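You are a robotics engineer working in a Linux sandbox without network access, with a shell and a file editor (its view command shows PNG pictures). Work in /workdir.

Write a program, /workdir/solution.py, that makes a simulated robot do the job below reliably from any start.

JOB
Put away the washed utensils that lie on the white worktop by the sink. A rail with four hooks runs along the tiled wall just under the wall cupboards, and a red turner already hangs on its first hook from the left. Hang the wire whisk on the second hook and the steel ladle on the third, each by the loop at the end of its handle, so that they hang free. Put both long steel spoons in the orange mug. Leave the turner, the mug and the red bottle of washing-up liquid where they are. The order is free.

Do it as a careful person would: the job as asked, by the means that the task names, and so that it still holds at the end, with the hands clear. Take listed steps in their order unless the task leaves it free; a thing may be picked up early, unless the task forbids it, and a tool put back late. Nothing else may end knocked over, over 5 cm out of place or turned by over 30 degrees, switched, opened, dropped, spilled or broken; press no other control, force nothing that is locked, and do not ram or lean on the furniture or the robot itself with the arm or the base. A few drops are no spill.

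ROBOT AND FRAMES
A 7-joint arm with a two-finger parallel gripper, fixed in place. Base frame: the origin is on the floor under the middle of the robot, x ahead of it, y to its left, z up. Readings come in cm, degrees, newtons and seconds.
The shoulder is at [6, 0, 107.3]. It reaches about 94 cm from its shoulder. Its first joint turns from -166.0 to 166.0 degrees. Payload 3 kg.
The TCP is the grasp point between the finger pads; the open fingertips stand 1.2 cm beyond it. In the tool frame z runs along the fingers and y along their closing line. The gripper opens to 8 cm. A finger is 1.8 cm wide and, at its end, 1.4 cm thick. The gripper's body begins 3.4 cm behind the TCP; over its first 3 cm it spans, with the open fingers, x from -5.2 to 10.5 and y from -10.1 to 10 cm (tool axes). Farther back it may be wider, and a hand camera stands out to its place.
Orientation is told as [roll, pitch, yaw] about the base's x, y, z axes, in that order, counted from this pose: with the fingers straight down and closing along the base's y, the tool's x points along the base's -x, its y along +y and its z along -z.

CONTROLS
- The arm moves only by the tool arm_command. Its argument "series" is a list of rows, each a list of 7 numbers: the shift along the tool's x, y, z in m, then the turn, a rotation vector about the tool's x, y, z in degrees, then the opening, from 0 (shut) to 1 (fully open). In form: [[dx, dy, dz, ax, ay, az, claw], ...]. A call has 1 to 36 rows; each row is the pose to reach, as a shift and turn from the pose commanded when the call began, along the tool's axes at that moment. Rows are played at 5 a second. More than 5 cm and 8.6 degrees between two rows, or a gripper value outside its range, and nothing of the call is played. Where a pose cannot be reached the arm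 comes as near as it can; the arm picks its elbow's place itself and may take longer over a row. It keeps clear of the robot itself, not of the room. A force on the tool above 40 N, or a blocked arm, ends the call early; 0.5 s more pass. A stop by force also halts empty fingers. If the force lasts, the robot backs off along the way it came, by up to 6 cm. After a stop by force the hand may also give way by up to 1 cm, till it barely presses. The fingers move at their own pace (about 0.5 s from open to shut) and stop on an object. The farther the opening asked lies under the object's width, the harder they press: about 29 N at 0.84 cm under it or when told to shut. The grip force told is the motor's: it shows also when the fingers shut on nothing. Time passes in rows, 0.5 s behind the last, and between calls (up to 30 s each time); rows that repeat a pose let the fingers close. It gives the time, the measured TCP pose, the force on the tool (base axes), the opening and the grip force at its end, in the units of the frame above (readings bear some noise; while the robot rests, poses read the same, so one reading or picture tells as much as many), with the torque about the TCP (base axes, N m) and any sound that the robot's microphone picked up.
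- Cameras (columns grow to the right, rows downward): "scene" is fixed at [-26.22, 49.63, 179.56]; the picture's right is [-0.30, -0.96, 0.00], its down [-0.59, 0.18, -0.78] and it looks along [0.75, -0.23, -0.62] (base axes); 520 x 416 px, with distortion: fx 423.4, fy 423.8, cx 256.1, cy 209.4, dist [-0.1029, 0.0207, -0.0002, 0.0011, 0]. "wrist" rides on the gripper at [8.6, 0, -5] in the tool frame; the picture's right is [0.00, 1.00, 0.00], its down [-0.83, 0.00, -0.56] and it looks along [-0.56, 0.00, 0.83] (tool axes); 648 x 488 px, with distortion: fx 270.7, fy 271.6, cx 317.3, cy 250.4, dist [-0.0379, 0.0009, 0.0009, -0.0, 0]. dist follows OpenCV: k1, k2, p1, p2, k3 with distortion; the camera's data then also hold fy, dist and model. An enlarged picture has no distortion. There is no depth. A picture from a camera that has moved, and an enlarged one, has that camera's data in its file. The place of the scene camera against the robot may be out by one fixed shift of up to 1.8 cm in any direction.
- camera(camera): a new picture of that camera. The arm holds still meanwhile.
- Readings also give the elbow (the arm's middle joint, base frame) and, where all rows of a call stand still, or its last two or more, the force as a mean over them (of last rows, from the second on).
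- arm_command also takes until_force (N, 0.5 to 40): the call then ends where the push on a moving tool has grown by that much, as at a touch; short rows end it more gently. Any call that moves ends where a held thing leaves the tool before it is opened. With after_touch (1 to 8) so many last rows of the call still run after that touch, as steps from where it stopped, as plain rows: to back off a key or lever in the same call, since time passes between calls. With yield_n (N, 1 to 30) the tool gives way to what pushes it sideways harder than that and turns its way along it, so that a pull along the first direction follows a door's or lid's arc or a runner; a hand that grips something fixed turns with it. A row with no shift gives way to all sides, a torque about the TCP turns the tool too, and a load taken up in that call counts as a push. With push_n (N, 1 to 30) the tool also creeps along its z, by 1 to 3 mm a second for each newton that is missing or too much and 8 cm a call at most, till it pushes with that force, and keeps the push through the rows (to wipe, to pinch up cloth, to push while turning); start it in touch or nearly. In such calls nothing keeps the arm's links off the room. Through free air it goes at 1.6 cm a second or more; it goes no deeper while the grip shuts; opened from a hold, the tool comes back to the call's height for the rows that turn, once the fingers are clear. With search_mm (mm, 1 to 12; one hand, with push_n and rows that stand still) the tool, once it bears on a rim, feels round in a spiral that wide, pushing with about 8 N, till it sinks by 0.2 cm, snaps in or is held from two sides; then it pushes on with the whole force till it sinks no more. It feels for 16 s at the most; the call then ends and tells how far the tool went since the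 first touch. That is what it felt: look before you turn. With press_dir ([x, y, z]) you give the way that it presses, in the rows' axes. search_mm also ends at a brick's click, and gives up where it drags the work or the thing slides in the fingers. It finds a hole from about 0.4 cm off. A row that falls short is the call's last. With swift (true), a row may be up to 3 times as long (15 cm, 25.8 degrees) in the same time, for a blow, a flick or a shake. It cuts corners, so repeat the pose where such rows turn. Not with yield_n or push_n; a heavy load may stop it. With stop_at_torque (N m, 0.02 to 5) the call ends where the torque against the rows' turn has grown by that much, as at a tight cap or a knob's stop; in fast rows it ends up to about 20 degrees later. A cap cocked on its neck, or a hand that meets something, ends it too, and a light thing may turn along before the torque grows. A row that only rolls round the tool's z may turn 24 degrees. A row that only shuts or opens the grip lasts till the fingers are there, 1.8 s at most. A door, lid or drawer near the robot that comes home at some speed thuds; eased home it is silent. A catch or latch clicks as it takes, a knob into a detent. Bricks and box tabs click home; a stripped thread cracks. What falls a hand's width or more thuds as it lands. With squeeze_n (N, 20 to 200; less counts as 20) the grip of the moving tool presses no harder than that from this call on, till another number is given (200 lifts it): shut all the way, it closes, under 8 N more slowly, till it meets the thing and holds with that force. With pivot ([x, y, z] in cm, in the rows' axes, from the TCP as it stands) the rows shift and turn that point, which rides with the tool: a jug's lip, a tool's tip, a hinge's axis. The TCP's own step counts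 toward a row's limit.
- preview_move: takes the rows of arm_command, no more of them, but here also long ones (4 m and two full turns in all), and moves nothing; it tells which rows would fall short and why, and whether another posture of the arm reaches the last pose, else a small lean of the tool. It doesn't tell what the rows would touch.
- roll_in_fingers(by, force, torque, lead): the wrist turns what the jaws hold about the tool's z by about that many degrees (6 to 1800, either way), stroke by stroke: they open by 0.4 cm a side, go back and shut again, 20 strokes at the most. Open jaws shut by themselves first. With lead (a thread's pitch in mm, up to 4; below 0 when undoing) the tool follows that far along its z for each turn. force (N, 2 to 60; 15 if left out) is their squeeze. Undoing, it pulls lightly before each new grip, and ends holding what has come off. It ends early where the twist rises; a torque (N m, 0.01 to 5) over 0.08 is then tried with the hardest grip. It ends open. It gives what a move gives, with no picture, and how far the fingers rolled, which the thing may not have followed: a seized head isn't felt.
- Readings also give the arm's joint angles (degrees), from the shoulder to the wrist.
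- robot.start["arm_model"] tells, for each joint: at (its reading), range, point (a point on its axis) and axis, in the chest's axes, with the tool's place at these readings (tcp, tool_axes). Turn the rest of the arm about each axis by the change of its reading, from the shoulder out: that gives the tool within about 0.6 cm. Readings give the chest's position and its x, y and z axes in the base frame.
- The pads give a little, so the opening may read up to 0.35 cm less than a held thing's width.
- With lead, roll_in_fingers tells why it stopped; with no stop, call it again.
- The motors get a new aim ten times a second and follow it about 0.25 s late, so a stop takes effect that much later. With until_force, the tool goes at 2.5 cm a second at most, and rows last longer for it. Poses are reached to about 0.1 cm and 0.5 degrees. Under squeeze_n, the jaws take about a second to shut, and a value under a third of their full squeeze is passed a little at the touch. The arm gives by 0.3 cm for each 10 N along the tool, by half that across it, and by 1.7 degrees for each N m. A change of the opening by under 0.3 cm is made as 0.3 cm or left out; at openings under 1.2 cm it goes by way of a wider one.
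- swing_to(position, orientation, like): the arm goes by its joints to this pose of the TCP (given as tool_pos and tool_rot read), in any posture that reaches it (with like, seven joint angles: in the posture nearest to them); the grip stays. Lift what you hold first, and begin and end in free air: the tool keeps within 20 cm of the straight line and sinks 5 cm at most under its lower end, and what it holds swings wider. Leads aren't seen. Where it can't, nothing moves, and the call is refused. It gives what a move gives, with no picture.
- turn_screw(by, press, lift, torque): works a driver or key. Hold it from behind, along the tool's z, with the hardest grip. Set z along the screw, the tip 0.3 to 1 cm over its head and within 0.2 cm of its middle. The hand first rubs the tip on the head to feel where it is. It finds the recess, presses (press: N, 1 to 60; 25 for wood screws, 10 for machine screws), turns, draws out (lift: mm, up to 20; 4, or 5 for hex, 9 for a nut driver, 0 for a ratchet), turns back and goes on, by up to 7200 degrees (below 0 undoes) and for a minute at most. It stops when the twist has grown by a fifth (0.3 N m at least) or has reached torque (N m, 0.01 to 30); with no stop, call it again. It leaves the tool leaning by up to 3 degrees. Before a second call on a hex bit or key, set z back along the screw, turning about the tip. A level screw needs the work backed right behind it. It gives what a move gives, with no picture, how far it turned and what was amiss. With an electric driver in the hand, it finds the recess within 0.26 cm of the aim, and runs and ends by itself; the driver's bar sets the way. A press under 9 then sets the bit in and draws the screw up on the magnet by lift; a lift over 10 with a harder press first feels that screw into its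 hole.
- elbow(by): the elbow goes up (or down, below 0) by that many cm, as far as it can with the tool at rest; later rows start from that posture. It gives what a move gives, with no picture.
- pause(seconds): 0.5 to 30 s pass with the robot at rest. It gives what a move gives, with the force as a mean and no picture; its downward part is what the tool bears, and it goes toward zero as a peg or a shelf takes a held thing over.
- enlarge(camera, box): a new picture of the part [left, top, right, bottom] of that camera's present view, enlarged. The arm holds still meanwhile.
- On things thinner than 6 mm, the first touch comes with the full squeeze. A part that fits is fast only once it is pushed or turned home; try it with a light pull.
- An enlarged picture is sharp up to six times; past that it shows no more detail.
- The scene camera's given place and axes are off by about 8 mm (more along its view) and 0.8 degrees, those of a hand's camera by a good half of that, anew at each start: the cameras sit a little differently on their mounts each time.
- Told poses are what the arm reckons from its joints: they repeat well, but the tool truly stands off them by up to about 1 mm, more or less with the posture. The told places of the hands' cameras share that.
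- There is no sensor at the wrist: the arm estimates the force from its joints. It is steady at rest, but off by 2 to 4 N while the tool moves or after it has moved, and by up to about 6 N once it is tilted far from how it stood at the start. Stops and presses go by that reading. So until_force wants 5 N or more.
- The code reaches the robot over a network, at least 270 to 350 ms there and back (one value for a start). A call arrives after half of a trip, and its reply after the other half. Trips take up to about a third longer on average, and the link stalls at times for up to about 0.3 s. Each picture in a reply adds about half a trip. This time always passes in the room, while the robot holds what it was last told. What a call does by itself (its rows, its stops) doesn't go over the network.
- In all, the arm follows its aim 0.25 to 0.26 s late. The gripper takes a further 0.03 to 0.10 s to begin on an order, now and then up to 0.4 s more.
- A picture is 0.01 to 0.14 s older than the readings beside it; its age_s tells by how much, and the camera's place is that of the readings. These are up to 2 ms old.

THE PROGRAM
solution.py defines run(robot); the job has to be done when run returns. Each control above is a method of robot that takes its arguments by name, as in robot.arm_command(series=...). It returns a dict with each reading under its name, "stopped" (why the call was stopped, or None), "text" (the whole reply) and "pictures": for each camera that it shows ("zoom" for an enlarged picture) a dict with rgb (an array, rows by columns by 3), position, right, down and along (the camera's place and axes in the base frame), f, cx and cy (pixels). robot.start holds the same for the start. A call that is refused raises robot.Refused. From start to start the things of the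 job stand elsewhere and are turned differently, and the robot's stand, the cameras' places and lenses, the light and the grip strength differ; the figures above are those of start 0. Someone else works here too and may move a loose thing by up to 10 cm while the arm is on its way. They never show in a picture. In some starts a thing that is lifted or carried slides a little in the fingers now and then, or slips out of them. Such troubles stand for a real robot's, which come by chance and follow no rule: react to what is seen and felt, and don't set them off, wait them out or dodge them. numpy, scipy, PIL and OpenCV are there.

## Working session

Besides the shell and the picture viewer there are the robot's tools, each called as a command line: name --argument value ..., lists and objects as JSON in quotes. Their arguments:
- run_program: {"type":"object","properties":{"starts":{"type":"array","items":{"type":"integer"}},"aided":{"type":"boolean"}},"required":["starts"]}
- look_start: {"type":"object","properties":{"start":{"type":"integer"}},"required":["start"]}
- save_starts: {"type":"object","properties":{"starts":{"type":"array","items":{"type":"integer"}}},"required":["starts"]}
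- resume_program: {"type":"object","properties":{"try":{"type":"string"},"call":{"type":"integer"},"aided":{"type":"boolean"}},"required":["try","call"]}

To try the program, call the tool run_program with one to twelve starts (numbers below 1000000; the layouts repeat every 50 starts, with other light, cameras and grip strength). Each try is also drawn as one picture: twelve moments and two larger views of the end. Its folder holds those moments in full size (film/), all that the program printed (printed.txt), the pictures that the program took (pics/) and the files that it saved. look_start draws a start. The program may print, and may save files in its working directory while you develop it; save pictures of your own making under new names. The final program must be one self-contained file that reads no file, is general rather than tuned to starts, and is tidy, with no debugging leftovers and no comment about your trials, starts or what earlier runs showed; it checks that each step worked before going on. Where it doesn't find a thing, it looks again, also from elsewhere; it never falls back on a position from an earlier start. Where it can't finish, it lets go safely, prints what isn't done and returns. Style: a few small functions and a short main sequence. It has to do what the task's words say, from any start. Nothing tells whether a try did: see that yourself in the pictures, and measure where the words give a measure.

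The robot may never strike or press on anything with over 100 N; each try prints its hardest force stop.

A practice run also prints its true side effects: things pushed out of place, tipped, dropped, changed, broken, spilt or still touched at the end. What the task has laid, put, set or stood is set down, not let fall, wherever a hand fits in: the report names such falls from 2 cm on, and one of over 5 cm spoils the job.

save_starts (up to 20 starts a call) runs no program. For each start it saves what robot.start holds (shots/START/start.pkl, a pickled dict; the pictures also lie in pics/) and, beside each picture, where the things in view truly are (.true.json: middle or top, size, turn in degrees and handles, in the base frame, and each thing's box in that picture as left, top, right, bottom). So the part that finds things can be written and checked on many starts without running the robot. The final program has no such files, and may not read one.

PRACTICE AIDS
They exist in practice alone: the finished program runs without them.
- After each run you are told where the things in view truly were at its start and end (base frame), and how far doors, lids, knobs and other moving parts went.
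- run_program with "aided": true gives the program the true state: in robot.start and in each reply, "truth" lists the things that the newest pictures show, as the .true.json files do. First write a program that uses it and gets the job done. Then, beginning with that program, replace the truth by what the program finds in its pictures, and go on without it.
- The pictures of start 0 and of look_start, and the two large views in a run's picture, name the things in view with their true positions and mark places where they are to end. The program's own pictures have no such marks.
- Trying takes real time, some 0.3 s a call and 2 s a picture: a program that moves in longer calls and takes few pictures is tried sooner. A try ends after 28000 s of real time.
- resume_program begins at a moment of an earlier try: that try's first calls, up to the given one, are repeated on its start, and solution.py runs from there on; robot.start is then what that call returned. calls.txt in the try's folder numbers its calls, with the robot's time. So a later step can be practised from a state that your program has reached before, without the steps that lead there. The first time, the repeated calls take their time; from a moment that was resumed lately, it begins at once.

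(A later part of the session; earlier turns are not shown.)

run_program --starts '[101,102,104,105,107,108,110,111,113,114,116,126]' --aided true

```text
start 101: the program ran to its end; ended at 529 s after 302 calls; force stops 0; side effects: none; picture: runs/048_start101/film.png
truly, at the start (base frame, cm): long spoon middle [34.2, 15.7, 91.2], turned -142.0 degrees; mug middle [50.8, 3.8, 95.6], turned -140.0 degrees; whisk middle [23.3, 47.4, 93.7], turned -135.0 degrees; second utensil rail hook top [40.0, 82.4, 142.5], turned -45.0 degrees; ladle middle [31.1, 39.6, 95.4], turned -135.0 degrees; third utensil rail hook top [47.0, 75.3, 142.5], turned -45.0 degrees; long spoon middle [42.6, 28.4, 91.2], turned -143.0 degrees
truly, at the end (base frame, cm): long spoon middle [54.7, 2.8, 99.8], turned 46.0 degrees; mug middle [50.8, 3.8, 95.6], turned -140.0 degrees; whisk middle [38.7, 82.1, 128.3], turned -40.0 degrees; second utensil rail hook top [40.0, 82.4, 142.5], turned -45.0 degrees; ladle middle [48.6, 74.7, 127.5], turned 114.0 degrees; third utensil rail hook top [47.0, 75.3, 142.5], turned -45.0 degrees; long spoon middle [53.9, 3.4, 101.1], turned 46.0 degrees; purifier temperature dial middle [66.4, 3.5, 122.5], turned to -0.0 degrees (shut 0.0, open 120.0); purifier full cup key middle [72.6, -1.7, 122.0], slid to -0.0 (shut 0.0, open 0.2); hot water unlock key middle [72.6, -1.7, 119.0], slid to -0.0 (shut 0.0, open 0.2); purifier half cup key middle [72.6, -1.7, 125.0], slid to -0.0 (shut 0.0, open 0.2); food waste dryer stop key middle [63.9, 23.6, 98.0], slid to -0.0 (shut 0.0, open 0.2); food waste dryer start key middle [60.4, 27.1, 98.0], slid to -0.0 (shut 0.0, open 0.2); waste dryer lid middle [69.8, 33.1, 113.8],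 turned to -0.0 degrees (shut 0.0, open 95.0); food waste dryer middle [70.0, 33.2, 101.0], turned -45.0 degrees
truly, parts that move: waste dryer lid turns from 0 (shut) to 95 (open) degrees: -0 at the start, -0 to -0 on the way, -0 at the end; food waste dryer start key slides from 0 (shut) to 2 (open) mm: -0 at the start, -0 to -0 on the way, -0 at the end; purifier temperature dial turns from 0 (shut) to 120 (open) degrees: -0 at the start, -0 to -0 on the way, -0 at the end; purifier half cup key slides from 0 (shut) to 2 (open) mm: -0 at the start, -0 to -0 on the way, -0 at the end; purifier full cup key slides from 0 (shut) to 2 (open) mm: -0 at the start, -0 to -0 on the way, -0 at the end; hot water unlock key slides from 0 (shut) to 2 (open) mm: -0 at the start, -0 to -0 on the way, -0 at the end; food waste dryer stop key slides from 0 (shut) to 2 (open) mm: -0 at the start, -0 to -0 on the way, -0 at the end; tap spout turns from 0 (shut) to 60 (open) degrees: 0 at the start, 0 to 0 on the way, 0 at the end
All is put away.

start 102: the program ran to its end; ended at 683 s after 375 calls; force stops 0; side effects: none; picture: runs/048_start102/film.png
truly, at the start (base frame, cm): long spoon middle [55.5, -47.6, 91.2], turned -12.0 degrees; mug middle [43.6, -67.6, 95.6], turned 171.0 degrees; whisk middle [55.0, -7.0, 93.7], turned -172.0 degrees; second utensil rail hook top [86.5, 5.0, 142.5], turned -90.0 degrees; ladle middle [50.0, -19.0, 95.4], turned 180.0 degrees; third utensil rail hook top [86.5, -5.0, 142.5], turned -90.0 degrees; long spoon middle [38.3, -46.1, 91.2], turned -95.0 degrees
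truly, at the end (base frame, cm): long spoon middle [42.6, -68.8, 100.6], turned -28.0 degrees; mug middle [43.4, -67.6, 95.6], turned 172.0 degrees; whisk middle [85.4, 5.7, 128.3], turned -84.0 degrees; ladle middle [87.2, -6.8, 127.5], turned 67.0 degrees; long spoon middle [43.4, -70.6, 100.1], turned 0.0 degrees; purifier temperature dial middle [49.4, -69.5, 122.5], turned to -0.0 degrees (shut 0.0, open 120.0); hot water unlock key middle [50.1, -77.5, 119.0], slid to -0.0 (shut 0.0, open 0.2); purifier full cup key middle [50.1, -77.5, 122.0], slid to -0.0 (shut 0.0, open 0.2); purifier half cup key middle [50.1, -77.5, 125.0], slid to -0.0 (shut 0.0, open 0.2); food waste dryer stop key middle [61.8, -53.5, 98.0], slid to -0.0 (shut 0.0, open 0.2); food waste dryer start key middle [61.8, -48.5, 98.0], slid to -0.0 (shut 0.0, open 0.2); waste dryer lid middle [72.8, -51.0, 113.8], turned to -0.0 degrees (shut 0.0, open 95.0); food waste dryer middle [73.0, -51.0, 101.0], turned -90.0 degrees
truly, parts that move: waste dryer lid turns from 0 (shut) to 95 (open) degrees: -0 at the start, -0 to -0 on the way, -0 at the end; food waste dryer start key slides from 0 (shut) to 2 (open) mm: -0 at the start, -0 to -0 on the way, -0 at the end; purifier temperature dial turns from 0 (shut) to 120 (open) degrees: -0 at the start, -0 to -0 on the way, -0 at the end; food waste dryer stop key slides from 0 (shut) to 2 (open) mm: -0 at the start, -0 to -0 on the way, -0 at the end; purifier half cup key slides from 0 (shut) to 2 (open) mm: -0 at the start, -0 to -0 on the way, -0 at the end; purifier full cup key slides from 0 (shut) to 2 (open) mm: -0 at the start, -0 to -0 on the way, -0 at the end; hot water unlock key slides from 0 (shut) to 2 (open) mm: -0 at the start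, -0 to -0 on the way, -0 at the end; tap spout turns from 0 (shut) to 60 (open) degrees: 0 at the start, 0 to 0 on the way, 0 at the end
Trouble: the ladle is no longer where it was seen
All is put away.

start 104: the program ran to its end; ended at 792 s after 429 calls; force stops 0; side effects: none; picture: runs/048_start104/film.png
truly, at the start (base frame, cm): long spoon middle [55.7, 14.8, 91.2], turned -134.0 degrees; mug middle [76.3, 4.7, 95.6], turned -150.0 degrees; whisk middle [37.5, 40.3, 93.7], turned -135.0 degrees; ladle middle [45.3, 32.5, 95.4], turned -135.0 degrees; long spoon middle [53.4, 20.2, 91.2], turned -135.0 degrees
truly, at the end (base frame, cm): long spoon middle [75.7, 4.1, 100.0], turned -68.0 degrees; mug middle [76.5, 4.7, 95.6], turned -148.0 degrees; whisk middle [52.9, 75.1, 128.3], turned -38.0 degrees; ladle middle [62.6, 67.2, 127.5], turned 121.0 degrees; long spoon middle [75.9, 3.0, 100.1], turned -52.0 degrees; purifier temperature dial middle [80.5, -3.6, 122.5], turned to -0.0 degrees (shut 0.0, open 120.0); waste dryer lid middle [84.0, 26.0, 113.8], turned to -0.0 degrees (shut 0.0, open 95.0); food waste dryer stop key middle [78.0, 16.5, 98.0], slid to -0.0 (shut 0.0, open 0.2); food waste dryer start key middle [74.5, 20.1, 98.0], slid to -0.0 (shut 0.0, open 0.2); hot water unlock key middle [86.7, -8.7, 119.0], slid to -0.0 (shut 0.0, open 0.2); purifier full cup key middle [86.7, -8.7, 122.0], slid to -0.0 (shut 0.0, open 0.2); purifier half cup key middle [86.7, -8.7, 125.0], slid to -0.0 (shut 0.0, open 0.2); food waste dryer middle [84.1, 26.2, 101.0], turned -45.0 degrees; washing-up liquid middle [78.5, 46.0, 102.2], turned -45.0 degrees
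truly, parts that move: tap spout turns from 0 (shut) to 60 (open) degrees: 0 at the start, 0 to 0 on the way, 0 at the end; purifier temperature dial turns from 0 (shut) to 120 (open) degrees: -0 at the start, -0 to -0 on the way, -0 at the end; waste dryer lid turns from 0 (shut) to 95 (open) degrees: -0 at the start, -0 to -0 on the way, -0 at the end; food waste dryer start key slides from 0 (shut) to 2 (open) mm: -0 at the start, -0 to -0 on the way, -0 at the end; food waste dryer stop key slides from 0 (shut) to 2 (open) mm: -0 at the start, -0 to -0 on the way, -0 at the end; purifier half cup key slides from 0 (shut) to 2 (open) mm: -0 at the start, -0 to -0 on the way, -0 at the end; purifier full cup key slides from 0 (shut) to 2 (open) mm: -0 at the start, -0 to -0 on the way, -0 at the end; hot water unlock key slides from 0 (shut) to 2 (open) mm: -0 at the start, -0 to -0 on the way, -0 at the end
Trouble: the fingers met something on their way to the whisk
Trouble: the arm stopped: the held thing left the tool; the commanded pose is now the measured one
All is put away.

start 105: the program ran to its end; ended at 808 s after 463 calls; force stops 1, the hardest at 40 N; side effects: none; picture: runs/048_start105/film.png
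truly, at the start (base frame, cm): long spoon middle [41.7, 14.9, 91.2], turned -135.0 degrees; mug middle [62.5, -16.5, 95.6], turned -25.0 degrees; whisk middle [27.6, 45.3, 93.7], turned 42.0 degrees; ladle middle [31.1, 32.5, 95.4], turned -135.0 degrees; long spoon middle [49.8, 31.1, 91.2], turned 123.0 degrees; purifier temperature dial middle [66.4, -3.6, 122.5], turned to -0.0 degrees (shut 0.0, open 120.0)
truly, at the end (base frame, cm): long spoon middle [62.0, -18.8, 100.0], turned 32.0 degrees; mug middle [62.5, -16.5, 95.6], turned -25.0 degrees; whisk middle [38.7, 75.0, 128.3], turned -40.0 degrees; ladle middle [48.5, 67.2, 127.5], turned 119.0 degrees; long spoon middle [60.3, -19.0, 100.2], turned 29.0 degrees; purifier temperature dial middle [66.4, -3.6, 122.5], turned to -0.0 degrees (shut 0.0, open 120.0); purifier full cup key middle [72.6, -8.7, 122.0], slid to -0.0 (shut 0.0, open 0.2); hot water unlock key middle [72.6, -8.7, 119.0], slid to -0.0 (shut 0.0, open 0.2); purifier half cup key middle [72.6, -8.7, 125.0], slid to -0.0 (shut 0.0, open 0.2); food waste dryer stop key middle [63.9, 16.5, 98.0], slid to -0.0 (shut 0.0, open 0.2); food waste dryer start key middle [60.3, 20.1, 98.0], slid to -0.0 (shut 0.0, open 0.2); waste dryer lid middle [69.8, 26.0, 113.8], turned to -0.0 degrees (shut 0.0, open 95.0)
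truly, parts that move: purifier temperature dial turns from 0 (shut) to 120 (open) degrees: -0 at the start, -0 to -0 on the way, -0 at the end; food waste dryer start key slides from 0 (shut) to 2 (open) mm: -0 at the start, -0 to -0 on the way, -0 at the end; waste dryer lid turns from 0 (shut) to 95 (open) degrees: -0 at the start, -0 to -0 on the way, -0 at the end; food waste dryer stop key slides from 0 (shut) to 2 (open) mm: -0 at the start, -0 to -0 on the way, -0 at the end; tap spout turns from 0 (shut) to 60 (open) degrees: 0 at the start, 0 to 0 on the way, 0 at the end; purifier half cup key slides from 0 (shut) to 2 (open) mm: -0 at the start, -0 to -0 on the way, -0 at the end; purifier full cup key slides from 0 (shut) to 2 (open) mm: -0 at the start, -0 to -0 on the way, -0 at the end; hot water unlock key slides from 0 (shut) to 2 (open) mm: -0 at the start, -0 to -0 on the way, -0 at the end
Trouble: the arm stopped: short of its aim
All is put away.

start 107: the program ran to its end; ended at 607 s after 346 calls; force stops 0; side effects: none; picture: runs/048_start107/film.png
truly, at the start (base frame, cm): long spoon middle [47.6, 14.7, 91.2], turned 107.0 degrees; mug middle [72.7, -6.7, 95.6], turned 109.0 degrees; whisk middle [43.8, 49.6, 93.7], turned 52.0 degrees; second utensil rail hook top [54.1, 75.3, 142.5], turned -45.0 degrees; ladle middle [45.3, 32.5, 95.4], turned -135.0 degrees; third utensil rail hook top [61.2, 68.2, 142.5], turned -45.0 degrees; long spoon middle [61.8, 24.1, 91.2], turned -138.0 degrees
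truly, at the end (base frame, cm): long spoon middle [70.1, -9.3, 100.9], turned 9.0 degrees; mug middle [72.3, -7.2, 95.6], turned 105.0 degrees; whisk middle [52.8, 75.0, 128.3], turned -40.0 degrees; second utensil rail hook top [54.1, 75.3, 142.5], turned -45.0 degrees; ladle middle [62.7, 67.2, 127.5], turned 119.0 degrees; third utensil rail hook top [61.2, 68.2, 142.5], turned -45.0 degrees; long spoon middle [69.7, -10.2, 99.7], turned -71.0 degrees; purifier temperature dial middle [80.5, -3.6, 122.5], turned to -0.0 degrees (shut 0.0, open 120.0); purifier full cup key middle [86.7, -8.7, 122.0], slid to -0.0 (shut 0.0, open 0.2); hot water unlock key middle [86.7, -8.7, 119.0], slid to -0.0 (shut 0.0, open 0.2); purifier half cup key middle [86.7, -8.7, 125.0], slid to -0.0 (shut 0.0, open 0.2); food waste dryer stop key middle [78.0, 16.5, 98.0], slid to -0.0 (shut 0.0, open 0.2); food waste dryer start key middle [74.5, 20.1, 98.0], slid to -0.0 (shut 0.0, open 0.2); waste dryer lid middle [84.0, 26.0, 113.8], turned to -0.0 degrees (shut 0.0, open 95.0); food waste dryer middle [84.1, 26.2, 101.0], turned -45.0 degrees
truly, parts that move: tap spout turns from 0 (shut) to 60 (open) degrees: 0 at the start, 0 to 0 on the way, 0 at the end; waste dryer lid turns from 0 (shut) to 95 (open) degrees: -0 at the start, -0 to -0 on the way, -0 at the end; food waste dryer start key slides from 0 (shut) to 2 (open) mm: -0 at the start, -0 to -0 on the way, -0 at the end; purifier temperature dial turns from 0 (shut) to 120 (open) degrees: -0 at the start, -0 to -0 on the way, -0 at the end; food waste dryer stop key slides from 0 (shut) to 2 (open) mm: -0 at the start, -0 to -0 on the way, -0 at the end; purifier half cup key slides from 0 (shut) to 2 (open) mm: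 -0 at the start, -0 to -0 on the way, -0 at the end; purifier full cup key slides from 0 (shut) to 2 (open) mm: -0 at the start, -0 to -0 on the way, -0 at the end; hot water unlock key slides from 0 (shut) to 2 (open) mm: -0 at the start, -0 to -0 on the way, -0 at the end
Trouble: the ladle is no longer where it was seen
All is put away.

start 108: the program ran to its end; ended at 1286 s after 618 calls; force stops 0; side effects: none; picture: runs/048_start108/film.png
truly, at the start (base frame, cm): long spoon middle [45.0, -28.9, 91.2], turned 180.0 degrees; mug middle [45.3, -51.6, 95.6], turned 112.0 degrees; whisk middle [52.9, 2.0, 93.7], turned 178.0 degrees; second utensil rail hook top [86.5, 15.0, 142.5], turned -90.0 degrees; ladle middle [50.0, -9.0, 95.4], turned 180.0 degrees; third utensil rail hook top [86.5, 5.0, 142.5], turned -90.0 degrees; long spoon middle [59.6, -26.6, 91.2], turned 91.0 degrees
truly, at the end (base frame, cm): long spoon middle [44.1, -56.3, 100.1], turned -32.0 degrees; mug middle [45.3, -51.6, 95.6], turned 112.0 degrees; whisk middle [85.4, 15.7, 128.3], turned -82.0 degrees; second utensil rail hook top [86.5, 15.0, 142.5], turned -90.0 degrees; ladle middle [49.0, 12.3, 95.1], turned -89.0 degrees; third utensil rail hook top [86.5, 5.0, 142.5], turned -90.0 degrees; long spoon middle [43.4, -55.2, 99.8], turned -34.0 degrees; purifier temperature dial middle [49.4, -59.5, 122.5], turned to -0.0 degrees (shut 0.0, open 120.0); food waste dryer stop key middle [61.8, -43.5, 98.0], slid to -0.0 (shut 0.0, open 0.2); food waste dryer start key middle [61.8, -38.5, 98.0], slid to -0.0 (shut 0.0, open 0.2); waste dryer lid middle [72.8, -41.0, 113.8], turned to -0.0 degrees (shut 0.0, open 95.0); food waste dryer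 middle [73.0, -41.0, 101.0], turned -90.0 degrees
truly, parts that move: tap spout turns from 0 (shut) to 60 (open) degrees: 0 at the start, 0 to 0 on the way, 0 at the end; food waste dryer start key slides from 0 (shut) to 2 (open) mm: -0 at the start, -0 to -0 on the way, -0 at the end; waste dryer lid turns from 0 (shut) to 95 (open) degrees: -0 at the start, -0 to -0 on the way, -0 at the end; purifier temperature dial turns from 0 (shut) to 120 (open) degrees: -0 at the start, -0 to -0 on the way, -0 at the end; food waste dryer stop key slides from 0 (shut) to 2 (open) mm: -0 at the start, -0 to -0 on the way, -0 at the end; purifier full cup key slides from 0 (shut) to 2 (open) mm: -0 at the start, -0 to -0 on the way, -0 at the end; hot water unlock key slides from 0 (shut) to 2 (open) mm: -0 at the start, -0 to -0 on the way, -0 at the end; tap lever turns from 0 (shut) to 40 (open) degrees: -0 at the start, -0 to -0 on the way, -0 at the end
Trouble: the whisk is no longer where it was seen
Trouble: the arm stopped: the held thing left the tool; the commanded pose is now the measured one
Trouble: the arm stopped: the held thing left the tool; the commanded pose is now the measured one
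Not put away: ladle

start 110: the program ran to its end; ended at 4739 s after 2283 calls; force stops 0; side effects: none; picture: runs/048_start110/film.png
truly, at the start (base frame, cm): long spoon middle [20.5, 27.0, 91.2], turned 30.0 degrees; mug middle [36.1, 14.2, 95.6], turned -147.0 degrees; whisk middle [9.2, 54.4, 93.7], turned -135.0 degrees; ladle middle [17.0, 46.7, 95.4], turned -135.0 degrees; long spoon middle [39.0, 31.1, 91.2], turned -123.0 degrees; purifier temperature dial middle [52.3, 10.5, 122.5], turned to -0.0 degrees (shut 0.0, open 120.0); purifier half cup key middle [58.4, 5.4, 125.0], slid to -0.0 (shut 0.0, open 0.2); purifier full cup key middle [58.4, 5.4, 122.0], slid to -0.0 (shut 0.0, open 0.2); hot water unlock key middle [58.4, 5.4, 119.0], slid to -0.0 (shut 0.0, open 0.2)
truly, at the end (base frame, cm): long spoon middle [40.7, 14.9, 100.0], turned 56.0 degrees; mug middle [36.1, 14.2, 95.6], turned -147.0 degrees; whisk middle [24.6, 89.2, 128.3], turned -38.0 degrees; ladle middle [3.4, 38.4, 93.8], turned 72.0 degrees; long spoon middle [40.8, 13.8, 100.0], turned 57.0 degrees; purifier temperature dial middle [52.3, 10.5, 122.5], turned to -0.0 degrees (shut 0.0, open 120.0); purifier full cup key middle [58.4, 5.4, 122.0], slid to -0.0 (shut 0.0, open 0.2); hot water unlock key middle [58.4, 5.4, 119.0], slid to -0.0 (shut 0.0, open 0.2); purifier half cup key middle [58.4, 5.4, 125.0], slid to -0.0 (shut 0.0, open 0.2); waste dryer lid middle [55.7, 40.1, 113.8], turned to -0.0 degrees (shut 0.0, open 95.0); food waste dryer start key middle [46.2, 34.2, 98.0], slid to -0.0 (shut 0.0, open 0.2); food waste dryer stop key middle [49.7, 30.7, 98.0], slid to -0.0 (shut 0.0, open 0.2); food waste dryer middle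 [55.9, 40.3, 101.0], turned -45.0 degrees
truly, parts that move: purifier temperature dial turns from 0 (shut) to 120 (open) degrees: -0 at the start, -0 to -0 on the way, -0 at the end; purifier half cup key slides from 0 (shut) to 2 (open) mm: -0 at the start, -0 to -0 on the way, -0 at the end; purifier full cup key slides from 0 (shut) to 2 (open) mm: -0 at the start, -0 to -0 on the way, -0 at the end; hot water unlock key slides from 0 (shut) to 2 (open) mm: -0 at the start, -0 to -0 on the way, -0 at the end; waste dryer lid turns from 0 (shut) to 95 (open) degrees: -0 at the start, -0 to -0 on the way, -0 at the end; food waste dryer start key slides from 0 (shut) to 2 (open) mm: -0 at the start, -0 to -0 on the way, -0 at the end; food waste dryer stop key slides from 0 (shut) to 2 (open) mm: -0 at the start, -0 to -0 on the way, -0 at the end; tap spout turns from 0 (shut) to 60 (open) degrees: 0 at the start, 0 to 0 on the way, 0 at the end
Trouble: the arm stopped: stopped in row 3: the held thing left the tool; the commanded pose is now the measured one
Trouble: the ladle is no longer where it was seen
Trouble: the arm stopped: the held thing left the tool; the commanded pose is now the measured one
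Trouble: the arm stopped: stopped in row 6: the held thing left the tool; the commanded pose is now the measured one
Trouble: the arm stopped: stopped in row 6: the held thing left the tool; the commanded pose is now the measured one
Trouble: the ladle will not lie on its handle
Trouble: the ladle will not lie on its handle
Trouble: the ladle will not lie on its handle
Trouble: the ladle will not lie on its handle
Trouble: the ladle will not lie on its handle
Trouble: the ladle will not lie on its handle
Trouble: the ladle will not lie on its handle
Trouble: the ladle will not lie on its handle
Trouble: the ladle will not lie on its handle
Trouble: the ladle will not lie on its handle
Trouble: the ladle will not lie on its handle
Trouble: the ladle will not lie on its handle
Trouble: the ladle will not lie on its handle
Trouble: the ladle will not lie on its handle
Trouble: the ladle will not lie on its handle
Trouble: the ladle will not lie on its handle
Not put away: ladle

start 111: the program ran to its end; ended at 837 s after 466 calls; force stops 0; side effects: none; picture: runs/048_start111/film.png
truly, at the start (base frame, cm): long spoon middle [70.8, 7.2, 91.2], turned 148.0 degrees; mug middle [73.6, -9.9, 95.6], turned 170.0 degrees; whisk middle [41.0, 36.8, 93.7], turned -135.0 degrees; second utensil rail hook top [57.6, 71.8, 142.5], turned -45.0 degrees; ladle middle [47.0, 30.3, 95.4], turned -133.0 degrees; third utensil rail hook top [64.7, 64.7, 142.5], turned -45.0 degrees; long spoon middle [56.9, 16.7, 91.2], turned -135.0 degrees
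truly, at the end (base frame, cm): long spoon middle [73.9, -12.7, 99.9], turned -17.0 degrees; mug middle [73.6, -10.0, 95.6], turned 170.0 degrees; whisk middle [56.4, 71.4, 128.3], turned -44.0 degrees; second utensil rail hook top [57.6, 71.8, 142.5], turned -45.0 degrees; ladle middle [66.4, 63.8, 127.5], turned 111.0 degrees; third utensil rail hook top [64.7, 64.7, 142.5], turned -45.0 degrees; long spoon middle [74.5, -13.6, 100.0], turned -16.0 degrees; purifier temperature dial middle [84.1, -7.1, 122.5], turned to -0.0 degrees (shut 0.0, open 120.0); purifier full cup key middle [90.3, -12.3, 122.0], slid to -0.0 (shut 0.0, open 0.2); hot water unlock key middle [90.3, -12.3, 119.0], slid to -0.0 (shut 0.0, open 0.2); purifier half cup key middle [90.3, -12.3, 125.0], slid to -0.0 (shut 0.0, open 0.2); food waste dryer stop key middle [81.6, 13.0, 98.0], slid to -0.0 (shut 0.0, open 0.2); food waste dryer start key middle [78.0, 16.5, 98.0], slid to -0.0 (shut 0.0, open 0.2); waste dryer lid middle [87.5, 22.5, 113.8], turned to -0.0 degrees (shut 0.0, open 95.0); food waste dryer middle [87.7, 22.6, 101.0], turned -45.0 degrees
truly, parts that move: tap spout turns from 0 (shut) to 60 (open) degrees: 0 at the start, 0 to 0 on the way, 0 at the end; purifier temperature dial turns from 0 (shut) to 120 (open) degrees: -0 at the start, -0 to -0 on the way, -0 at the end; waste dryer lid turns from 0 (shut) to 95 (open) degrees: -0 at the start, -0 to -0 on the way, -0 at the end; food waste dryer start key slides from 0 (shut) to 2 (open) mm: -0 at the start, -0 to -0 on the way, -0 at the end; food waste dryer stop key slides from 0 (shut) to 2 (open) mm: -0 at the start, -0 to -0 on the way, -0 at the end; purifier half cup key slides from 0 (shut) to 2 (open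) mm: -0 at the start, -0 to -0 on the way, -0 at the end; purifier full cup key slides from 0 (shut) to 2 (open) mm: -0 at the start, -0 to -0 on the way, -0 at the end; hot water unlock key slides from 0 (shut) to 2 (open) mm: -0 at the start, -0 to -0 on the way, -0 at the end
Trouble: the arm stopped: stopped in row 4: the held thing left the tool; the commanded pose is now the measured one
Trouble: the arm stopped: stopped in row 3: the held thing left the tool; the commanded pose is now the measured one
All is put away.

start 113: the program ran to its end; ended at 599 s after 312 calls; force stops 0; side effects: none; picture: runs/048_start113/film.png
truly, at the start (base frame, cm): long spoon middle [61.4, -0.1, 91.2], turned 135.0 degrees; mug middle [65.9, -12.5, 95.6], turned -128.0 degrees; whisk middle [37.5, 33.2, 93.7], turned -135.0 degrees; ladle middle [45.3, 25.5, 95.4], turned -135.0 degrees; long spoon middle [57.9, 6.3, 91.2], turned 132.0 degrees
truly, at the end (base frame, cm): long spoon middle [68.2, -14.3, 100.1], turned 32.0 degrees; mug middle [65.9, -12.5, 95.6], turned -128.0 degrees; whisk middle [52.9, 67.9, 128.3], turned -39.0 degrees; ladle middle [62.7, 60.1, 127.5], turned 119.0 degrees; long spoon middle [66.8, -14.2, 100.0], turned 31.0 degrees; purifier temperature dial middle [80.5, -10.7, 122.5], turned to -0.0 degrees (shut 0.0, open 120.0); purifier full cup key middle [86.7, -15.8, 122.0], slid to -0.0 (shut 0.0, open 0.2); hot water unlock key middle [86.7, -15.8, 119.0], slid to -0.0 (shut 0.0, open 0.2); purifier half cup key middle [86.7, -15.8, 125.0], slid to -0.0 (shut 0.0, open 0.2); food waste dryer stop key middle [78.0, 9.4, 98.0], slid to -0.0 (shut 0.0, open 0.2); food waste dryer start key middle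 [74.5, 13.0, 98.0], slid to -0.0 (shut 0.0, open 0.2); waste dryer lid middle [84.0, 18.9, 113.8], turned to -0.0 degrees (shut 0.0, open 95.0); food waste dryer middle [84.1, 19.1, 101.0], turned -45.0 degrees
truly, parts that move: waste dryer lid turns from 0 (shut) to 95 (open) degrees: -0 at the start, -0 to -0 on the way, -0 at the end; food waste dryer start key slides from 0 (shut) to 2 (open) mm: -0 at the start, -0 to -0 on the way, -0 at the end; purifier temperature dial turns from 0 (shut) to 120 (open) degrees: -0 at the start, -0 to -0 on the way, -0 at the end; purifier half cup key slides from 0 (shut) to 2 (open) mm: -0 at the start, -0 to -0 on the way, -0 at the end; purifier full cup key slides from 0 (shut) to 2 (open) mm: -0 at the start, -0 to -0 on the way, -0 at the end; hot water unlock key slides from 0 (shut) to 2 (open) mm: -0 at the start, -0 to -0 on the way, -0 at the end; food waste dryer stop key slides from 0 (shut) to 2 (open) mm: -0 at the start, -0 to -0 on the way, -0 at the end; tap spout turns from 0 (shut) to 60 (open) degrees: 0 at the start, 0 to 0 on the way, 0 at the end
All is put away.

start 114: the program ran to its end; ended at 623 s after 336 calls; force stops 1, the hardest at 40 N; side effects: none; picture: runs/048_start114/film.png
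truly, at the start (base frame, cm): long spoon middle [46.1, 21.5, 91.2], turned -135.0 degrees; mug middle [54.8, -5.7, 95.6], turned -161.0 degrees; whisk middle [24.4, 52.7, 93.7], turned -137.0 degrees; second utensil rail hook top [32.9, 82.4, 142.5], turned -45.0 degrees; ladle middle [24.0, 39.6, 95.4], turned -135.0 degrees; third utensil rail hook top [40.0, 75.3, 142.5], turned -45.0 degrees; long spoon middle [30.8, 13.0, 91.2], turned -116.0 degrees
truly, at the end (base frame, cm): long spoon middle [57.4, -8.4, 100.0], turned 21.0 degrees; mug middle [54.8, -5.7, 95.6], turned -162.0 degrees; whisk middle [31.7, 82.1, 128.3], turned -39.0 degrees; second utensil rail hook top [32.9, 82.4, 142.5], turned -45.0 degrees; ladle middle [41.5, 74.3, 127.5], turned 119.0 degrees; third utensil rail hook top [40.0, 75.3, 142.5], turned -45.0 degrees; long spoon middle [56.1, -8.2, 99.9], turned 21.0 degrees; purifier temperature dial middle [59.3, 3.5, 122.5], turned to -0.0 degrees (shut 0.0, open 120.0); purifier full cup key middle [65.5, -1.7, 122.0], slid to -0.0 (shut 0.0, open 0.2); hot water unlock key middle [65.5, -1.7, 119.0], slid to -0.0 (shut 0.0, open 0.2); purifier half cup key middle [65.5, -1.7, 125.0], slid to -0.0 (shut 0.0, open 0.2); food waste dryer stop key middle [56.8, 23.6, 98.0], slid to -0.0 (shut 0.0, open 0.2); food waste dryer start key middle [53.3, 27.1, 98.0], slid to -0.0 (shut 0.0, open 0.2); waste dryer lid middle [62.8, 33.1, 113.8], turned to -0.0 degrees (shut 0.0, open 95.0)
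truly, parts that move: tap spout turns from 0 (shut) to 60 (open) degrees: 0 at the start, 0 to 0 on the way, 0 at the end; waste dryer lid turns from 0 (shut) to 95 (open) degrees: -0 at the start, -0 to -0 on the way, -0 at the end; food waste dryer start key slides from 0 (shut) to 2 (open) mm: -0 at the start, -0 to -0 on the way, -0 at the end; purifier temperature dial turns from 0 (shut) to 120 (open) degrees: -0 at the start, -0 to -0 on the way, -0 at the end; food waste dryer stop key slides from 0 (shut) to 2 (open) mm: -0 at the start, -0 to -0 on the way, -0 at the end; purifier half cup key slides from 0 (shut) to 2 (open) mm: -0 at the start, -0 to -0 on the way, -0 at the end; purifier full cup key slides from 0 (shut) to 2 (open) mm: -0 at the start, -0 to -0 on the way, -0 at the end; hot water unlock key slides from 0 (shut) to 2 (open) mm: -0 at the start, -0 to -0 on the way, -0 at the end
All is put away.

start 116: the program ran to its end; ended at 1033 s after 525 calls; force stops 0; side effects: none; picture: runs/048_start116/film.png
truly, at the start (base frame, cm): long spoon middle [48.6, 14.8, 91.2], turned -134.0 degrees; mug middle [59.7, -8.7, 95.6], turned -113.0 degrees; whisk middle [30.4, 40.3, 93.7], turned -135.0 degrees; second utensil rail hook top [47.0, 75.3, 142.5], turned -45.0 degrees; ladle middle [38.2, 32.5, 95.4], turned -135.0 degrees; third utensil rail hook top [54.1, 68.2, 142.5], turned -45.0 degrees; long spoon middle [46.3, 20.2, 91.2], turned -135.0 degrees
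truly, at the end (base frame, cm): long spoon middle [59.5, -10.0, 99.9], turned 16.0 degrees; mug middle [59.7, -8.7, 95.6], turned -113.0 degrees; whisk middle [45.8, 75.1, 128.3], turned -42.0 degrees; second utensil rail hook top [47.0, 75.3, 142.5], turned -45.0 degrees; ladle middle [17.8, 91.1, 85.8], turned -59.0 degrees; third utensil rail hook top [54.1, 68.2, 142.5], turned -45.0 degrees; long spoon middle [61.1, -10.4, 100.0], turned 18.0 degrees; food waste dryer stop key middle [71.0, 16.5, 98.0], slid to -0.0 (shut 0.0, open 0.2); food waste dryer start key middle [67.4, 20.1, 98.0], slid to -0.0 (shut 0.0, open 0.2); waste dryer lid middle [76.9, 26.0, 113.8], turned to -0.0 degrees (shut 0.0, open 95.0); food waste dryer middle [77.1, 26.2, 101.0], turned -45.0 degrees
truly, parts that move: tap spout turns from 0 (shut) to 60 (open) degrees: 0 at the start, 0 to 0 on the way, 0 at the end; food waste dryer start key slides from 0 (shut) to 2 (open) mm: -0 at the start, -0 to -0 on the way, -0 at the end; food waste dryer stop key slides from 0 (shut) to 2 (open) mm: -0 at the start, -0 to -0 on the way, -0 at the end; waste dryer lid turns from 0 (shut) to 95 (open) degrees: -0 at the start, -0 to -0 on the way, -0 at the end; purifier temperature dial turns from 0 (shut) to 120 (open) degrees: -0 at the start, -0 to -0 on the way, -0 at the end; hot water unlock key slides from 0 (shut) to 2 (open) mm: -0 at the start, -0 to -0 on the way, -0 at the end; purifier half cup key slides from 0 (shut) to 2 (open) mm: -0 at the start, -0 to -0 on the way, -0 at the end; purifier full cup key slides from 0 (shut) to 2 (open) mm: -0 at the start, -0 to -0 on the way, -0 at the end
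Trouble: the ladle is no longer where it was seen
Trouble: the arm stopped: short of its aim
Trouble: the arm stopped: the held thing left the tool; the commanded pose is now the measured one
Trouble: the arm stopped: the held thing left the tool; the commanded pose is now the measured one
Not put away: ladle

start 126: the program ran to its end; ended at 980 s after 491 calls; force stops 0; side effects: none; picture: runs/048_start126/film.png
truly, at the start (base frame, cm): long spoon middle [43.9, 45.0, 91.2], turned -90.0 degrees; mug middle [65.3, 53.1, 95.6], turned -35.0 degrees; whisk middle [10.6, 52.6, 93.7], turned -94.0 degrees; second utensil rail hook top [0.0, 86.5, 142.5], turned 0.0 degrees; ladle middle [21.8, 52.0, 95.4], turned -89.0 degrees; third utensil rail hook top [10.0, 86.5, 142.5], turned 0.0 degrees; long spoon middle [40.5, 36.3, 91.2], turned 93.0 degrees
truly, at the end (base frame, cm): long spoon middle [60.3, 55.7, 100.6], turned -106.0 degrees; mug middle [65.3, 53.1, 95.6], turned -35.0 degrees; whisk middle [-0.7, 85.4, 128.3], turned 5.0 degrees; second utensil rail hook top [0.0, 86.5, 142.5], turned 0.0 degrees; ladle middle [18.2, 38.0, 95.3], turned -100.0 degrees; third utensil rail hook top [10.0, 86.5, 142.5], turned 0.0 degrees; long spoon middle [60.5, 55.0, 99.9], turned -102.0 degrees; purifier temperature dial middle [74.5, 49.4, 122.5], turned to -0.0 degrees (shut 0.0, open 120.0); waste dryer lid middle [56.0, 72.8, 113.8], turned to -0.0 degrees (shut 0.0, open 95.0); purifier full cup key middle [82.5, 50.1, 122.0], slid to -0.0 (shut 0.0, open 0.2); hot water unlock key middle [82.5, 50.1, 119.0], slid to -0.0 (shut 0.0, open 0.2); purifier half cup key middle [82.5, 50.1, 125.0], slid to -0.0 (shut 0.0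, open 0.2); food waste dryer stop key middle [58.5, 61.8, 98.0], slid to -0.0 (shut 0.0, open 0.2); food waste dryer start key middle [53.5, 61.8, 98.0], slid to -0.0 (shut 0.0, open 0.2); food waste dryer middle [56.0, 73.0, 101.0], turned 0.0 degrees
truly, parts that move: waste dryer lid turns from 0 (shut) to 95 (open) degrees: -0 at the start, -0 to -0 on the way, -0 at the end; food waste dryer start key slides from 0 (shut) to 2 (open) mm: -0 at the start, -0 to -0 on the way, -0 at the end; purifier temperature dial turns from 0 (shut) to 120 (open) degrees: -0 at the start, -0 to -0 on the way, -0 at the end; purifier half cup key slides from 0 (shut) to 2 (open) mm: -0 at the start, -0 to -0 on the way, -0 at the end; purifier full cup key slides from 0 (shut) to 2 (open) mm: -0 at the start, -0 to -0 on the way, -0 at the end; hot water unlock key slides from 0 (shut) to 2 (open) mm: -0 at the start, -0 to -0 on the way, -0 at the end; food waste dryer stop key slides from 0 (shut) to 2 (open) mm: -0 at the start, -0 to -0 on the way, -0 at the end; tap spout turns from 0 (shut) to 60 (open) degrees: 0 at the start, 0 to 0 on the way, 0 at the end
Trouble: the ladle is not between the fingers
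Trouble: the arm stopped: stopped in row 3: the held thing left the tool; the commanded pose is now the measured one
Not put away: ladle
```

```bash
cd /workdir; for s in 108 116 126; do echo "=== $s"; grep "ladle\|FAILED\|STOP\|TRUE\|lead\|grip\|righted\|lowered" runs/048_start$s/log.txt | sed -n '/hook ladle/,$p' | grep -v "hangs" | cut -c1-190 | head -42; done
```

```text
=== 108
[357/641] hook ladle 0.68 [ -0.12 -10.32 142.49] [33, 34]
[376/666] close ladle 0.88 [ 0.19 -0.08 -0.02 -0.06 -0.   -0.6 ] 0.00 35
[387/679] close ladle 0.69 [-0.    0.17  0.    0.04  0.    0.39] 0.00 36
[394/689] grip 1.11 27.60
[396/692]    TRUE in hand pick [ 4.59  0.01 -2.93 10.06  0.17  0.02] 
[398/698] held ladle 1.11 [-0.   -0.03  0.09  0.   -2.04  0.67] 1.11 37
[398/700] lead 4
[408/721]    TRUE in hand come_to_hook [ 4.76 -0.13 -2.98 10.33 -0.08 -0.39] [ 0.17 -0.14 -0.05  0.27 -0.25 -0.4 ]
[417/735] STOP come_to_hook the held thing left the tool; the commanded pose is now the measured one [0.4, -1.5, -0.9] [  1.2  -2.8 -31.8 122.2  61.3 105.4  27.4]
[417/735]    TRUE in hand come_to_hook [-10.3   -7.95  13.58  -6.53  -9.48  18.23] [-15.06  -7.82  16.57 -16.86  -9.4   18.62]
[417/735] FAILED the arm stopped: the held thing left the tool; the commanded pose is now the measured one
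[418/737]    TRUE in hand free_hand [-13.95 -12.86  18.25 -13.49 -15.96  23.53] [-3.65 -4.91  4.67 -6.95 -6.48  5.3 ]
[475/820] spot ladle 0.39 [-48.65   5.06] 138.56
[475/832] spot ladle 0.39 [-48.65   5.06] 138.58
[512/873] grip 0.75 28.30
[514/876]    TRUE in hand pick [-5.2  -0.03  1.58] 
[521/892]    TRUE in hand stand_in_mug [-5.14 -0.21  1.88] [ 0.05 -0.18  0.31]
[536/916]    TRUE in hand stand_in_mug [-5.07  0.13  1.85] [ 0.07  0.33 -0.03]
[548/940] lowered 0 0.04 [-4.0, -0.6, 3.2] None 0.75
[550/943]    TRUE in hand stand_in_mug [-6.54  1.04  2.42] [-1.47  0.91  0.57]
[628/1054] grip 0.75 28.00
[630/1056]    TRUE in hand pick [-5.26  0.13  1.53] 
[653/1097] lowered 0 -0.01 [-4.3, -1.4, 2.4] None 0.75
[654/1099]    TRUE in hand stand_in_mug [-6.3   1.04  2.55] [-1.03  0.92  1.02]
[710/1181] spot ladle 0.39 [-48.51   5.05] 138.11
[710/1189] spot ladle 0.39 [-48.51   5.06] 138.05
[779/1276] spot ladle 0.40 [-48.48   4.98] 138.74
[779/1290] spot ladle 0.40 [-48.48   4.99] 138.73
[842/1389] spot ladle 0.42 [-48.57   4.92] 138.38
[842/1396] spot ladle 0.42 [-48.57   4.92] 138.38
[916/1483] hook ladle 0.70 [  0.34  -9.83 142.66] [78, 79]
[930/1502] close ladle 0.91 [ 0.72 -0.32 -0.25  0.02 -0.11  0.19] -30.00 80
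[947/1520] righted -30.00 [-2.4, -1.3, 11.5] None [0.04 0.05 0.44]
[952/1533] close ladle 0.88 [ 0.03  0.01 -0.   -0.26  0.   -2.76] 0.00 81
[964/1547] close ladle 0.65 [-0.   -0.38  0.   -0.1   0.   -1.12] 0.00 82
[971/1556] grip 1.11 27.80
[973/1559]    TRUE in hand pick [ 4.47 -0.17 -2.66  9.94 -0.12  0.16] 
[975/1564] held ladle 0.93 [-0.   -0.26  0.25  0.    1.71  0.12] 1.11 83
[975/1566] lead 7
[981/1576] STOP come_to_hook the held thing left the tool; the commanded pose is now the measured one [0.1, -1.2, 1.3] [-13.9 -12.7  -3.  128.8  33.2  90.3  62.3]
[981/1576]    TRUE in hand come_to_hook [-0.22  4.76 19.14  2.61  5.19 24.61] [-4.68  4.94 21.8  -7.33  5.31 24.45]
[981/1576] FAILED the arm stopped: the held thing left the tool; the commanded pose is now the measured one
=== 116
[238/472] hook ladle 0.66 [ -0.06  -9.26 142.51] [21, 22]
[257/501] close ladle 0.48 [  0.77   2.44  -0.47 -83.75   7.51   8.52] -84.00 23
[257/501] FAILED the ladle is no longer where it was seen
[299/573] spot ladle 0.61 [-15.08 -21.65] -0.07
[360/651] hook ladle 0.66 [ -0.75 -10.17 142.53] [30, 31]
[378/674] close ladle 0.79 [ 0.37 -0.44 -0.03 -0.12 -0.   -1.25] 0.00 32
[390/687] close ladle 0.71 [-0.    0.08  0.   -0.04  0.   -0.4 ] 0.00 33
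[396/695] grip 1.10 33.00
[398/697]    TRUE in hand pick [ 4.28 -0.09 -2.79  9.76 -0.08  0.03] 
[400/703] held ladle 1.05 [ 0.   -0.11  0.15  0.   -4.26 -0.29] 1.10 34
[400/703] lead 5
[427/754] held ladle 0.88 [-0.    0.18 -0.09  0.    1.18  0.33] 1.10 35
[432/762]    TRUE in hand come_to_hook [ 4.11 -0.1  -2.95  9.77  0.05 -0.29] [-0.17 -0.01 -0.16  0.01  0.13 -0.32]
[432/764] held ladle 0.79 [ 0.    0.02 -0.19 -0.   -1.96 -0.83] 1.10 36
[437/772]    TRUE in hand thread_ladle [ 3.43  0.16 -3.42  9.24  0.07 -1.38] [-0.68  0.26 -0.47 -0.53  0.03 -1.09]
[439/776] lowered 0 [0.24 0.12 2.68] [6.5, -0.3, 2.7] stopped in row 6: the force on the tool changed by as much as was asked; the commanded pose now lies on the row's line, as far along as 
[444/785] held ladle 0.72 [-0.   -0.03  0.2  -0.   -5.64 -0.33] 1.12 37
[449/793]    TRUE in hand thread_ladle [ 2.93 -0.28 -3.73  8.97 -0.12 -2.39] [-0.5  -0.44 -0.31 -0.27 -0.19 -1.01]
[449/793] FAILED the arm stopped: short of its aim
[450/795] lay down ladle [-22.  -20.   92.6   0.   -5.3   0. ]
[452/798]    TRUE in hand lay_down [ 3.48  1.34 -4.4   9.44  2.98 -3.48] [ 0.55  1.62 -0.67  0.47  3.1  -1.09]
[453/800] STOP lay_down the held thing left the tool; the commanded pose is now the measured one [5.0, 1.1, 3.6] [37.6 36.2 13.  66.5 82.2 83.3 73.9]
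[453/800]    TRUE in hand lay_down [-34.66  -5.64  19.95 -28.7   -4.46  21.31] [-38.14  -6.98  24.35 -38.14  -7.44  24.8 ]
[453/800] FAILED the arm stopped: the held thing left the tool; the commanded pose is now the measured one
[454/802]    TRUE in hand free_hand [-36.52  -3.29  29.07 -32.23  -1.5   33.33] [-1.86  2.35  9.13 -3.54  2.96 12.02]
[514/896] spot ladle 0.27 [-39.3 -19.7] 91.31
[514/912] spot ladle 0.19 [-22.19 -46.16] -175.12
[557/958] grip 0.82 33.70
[559/960]    TRUE in hand pick [-7.19 -0.01  1.73] 
[574/988]    TRUE in hand stand_in_mug [-7.04 -0.07  2.38] [ 0.15 -0.06  0.65]
[592/1020] lowered 0 0.54 [0.2, -0.9, 0.9] stopped in row 28: the force on the tool changed by as much as was asked; the commanded pose now lies on the row's line, as far along as the tool g
[594/1022]    TRUE in hand stand_in_mug [-8.77  0.81  2.3 ] [-1.73  0.87 -0.08]
[638/1079] grip 0.76 33.30
[639/1082]    TRUE in hand pick [-5.27 -0.02  1.56] 
[650/1103] STOP stand_in_mug the held thing left the tool; the commanded pose is now the measured one [1.6, 1.3, 0.7] [ 16.7 -20.3   4.4 139.9 -18.9  58.5  -5. ]
[650/1103]    TRUE in hand stand_in_mug [-5.01  1.78 17.26] [ 0.26  1.8  15.7 ]
[650/1103] FAILED the arm stopped: the held thing left the tool; the commanded pose is now the measured one
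[684/1156] spot ladle 0.16 [-59.06 -48.25] 174.03
[684/1164] spot ladle 0.07 [-34.34 -45.64] -171.62
[730/1218] grip 0.76 33.10
[732/1220]    TRUE in hand pick [-5.29 -0.06  1.52] 
[751/1252]    TRUE in hand stand_in_mug [-5.39 -0.01  0.85] [-0.1   0.06 -0.67]
=== 126
[246/468] hook ladle 0.70 [ -0.36  -9.74 142.34] [21, 22]
[265/495] close ladle 0.77 [-0.15  0.85  0.01  0.14 -0.    1.55] 0.00 23
[277/508] close ladle 0.71 [-0.   -0.33  0.   -0.05 -0.   -0.57] 0.00 24
[284/515] grip 1.12 25.80
[285/517]    TRUE in hand pick [ 5.03 -0.2  -2.84 10.51 -0.07 -0.01] 
[287/523] held ladle 1.05 [ 0.    0.16  0.2   0.   -1.06  0.36] 1.12 25
[287/524] lead 7
[317/596]    TRUE in hand come_to_hook [-8.69  0.2  -2.69 -3.15  0.12  0.07] [-13.72   0.41   0.15 -13.67   0.19   0.08]
[318/599]    TRUE in hand come_to_hook [-11.89   0.31  -5.08  -6.86  -0.    -1.45] [-3.2   0.1  -2.39 -3.71 -0.12 -1.52]
[318/599] FAILED the ladle is not between the fingers
[320/601] lay down ladle [-17.  -20.   92.6   0.   -5.3   0. ]
[325/613]    TRUE in hand lay_down [-11.04  -4.09  -4.69  -6.28  -2.46  -1.25] [ 0.85 -4.4   0.4   0.58 -2.46  0.2 ]
[327/616]    TRUE in hand lay_down [-9.05 -1.98 -8.38 -5.32 -1.2  -3.44] [ 1.99  2.11 -3.69  0.96  1.26 -2.19]
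[330/621]    TRUE in hand lay_down [-9.44 -1.95 -7.7  -5.5  -1.2  -3.05] [-0.38  0.03  0.68 -0.18  0.    0.39]
[353/658]    TRUE in hand lay_down [-12.54  -1.88  -3.04  -7.1   -0.95  -0.37] [-3.1   0.07  4.66 -1.61  0.24  2.67]
[422/769] spot ladle 0.26 [-22.13 -45.96] -178.80
[422/784] spot ladle 0.26 [-22.13 -45.96] -178.79
[467/832] grip 0.76 26.50
[468/835]    TRUE in hand pick [-5.01 -0.04  1.63] 
[492/878] lowered 0 0.02 [-0.5, 1.1, 2.0] None 0.76
[494/881]    TRUE in hand stand_in_mug [-5.19 -1.66  2.4 ] [-0.18 -1.62  0.78]
[532/929] grip 0.76 26.10
[533/932] STOP pick stopped in row 3: the held thing left the tool; the commanded pose is now the measured one [0.5, -1.2, 0.2] [  75.1   12.4  -33.8  124.7   13.3   49.8 -151.1]
[533/932]    TRUE in hand pick [-4.81 -0.    3.39] 
[533/932] FAILED the arm stopped: stopped in row 3: the held thing left the tool; the commanded pose is now the measured one
[571/989] spot ladle 0.14 [-21.57 -45.99] -173.17
[571/996] spot ladle 0.13 [-23.97 -84.29] -91.75
[613/1048] grip 0.76 26.20
[614/1050]    TRUE in hand pick [-5.28  0.01  1.62] 
[652/1120] lowered 0 0.02 [-0.5, 0.9, 3.9] None 0.76
[654/1123]    TRUE in hand stand_in_mug [-4.81 -0.8   2.85] [ 0.47 -0.82  1.23]
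[724/1232] spot ladle 0.13 [-23.35 -83.06] -89.96
[724/1239] spot ladle 0.17 [-23.63 -83.73] -90.81
[799/1354] spot ladle 0.12 [  7.43 -16.89] 49.75
[799/1362] spot ladle 0.13 [-63.66 -16.7 ] 175.79
[874/1464] spot ladle 0.20 [-23.24 -83.96] -89.65
[874/1471] spot ladle 0.20 [-23.26 -83.98] -89.70
[951/1578] spot ladle 0.09 [-63.9  -15.11] 168.00
[951/1583] spot ladle 0.10 [-63.95 -16.01] 171.04
```

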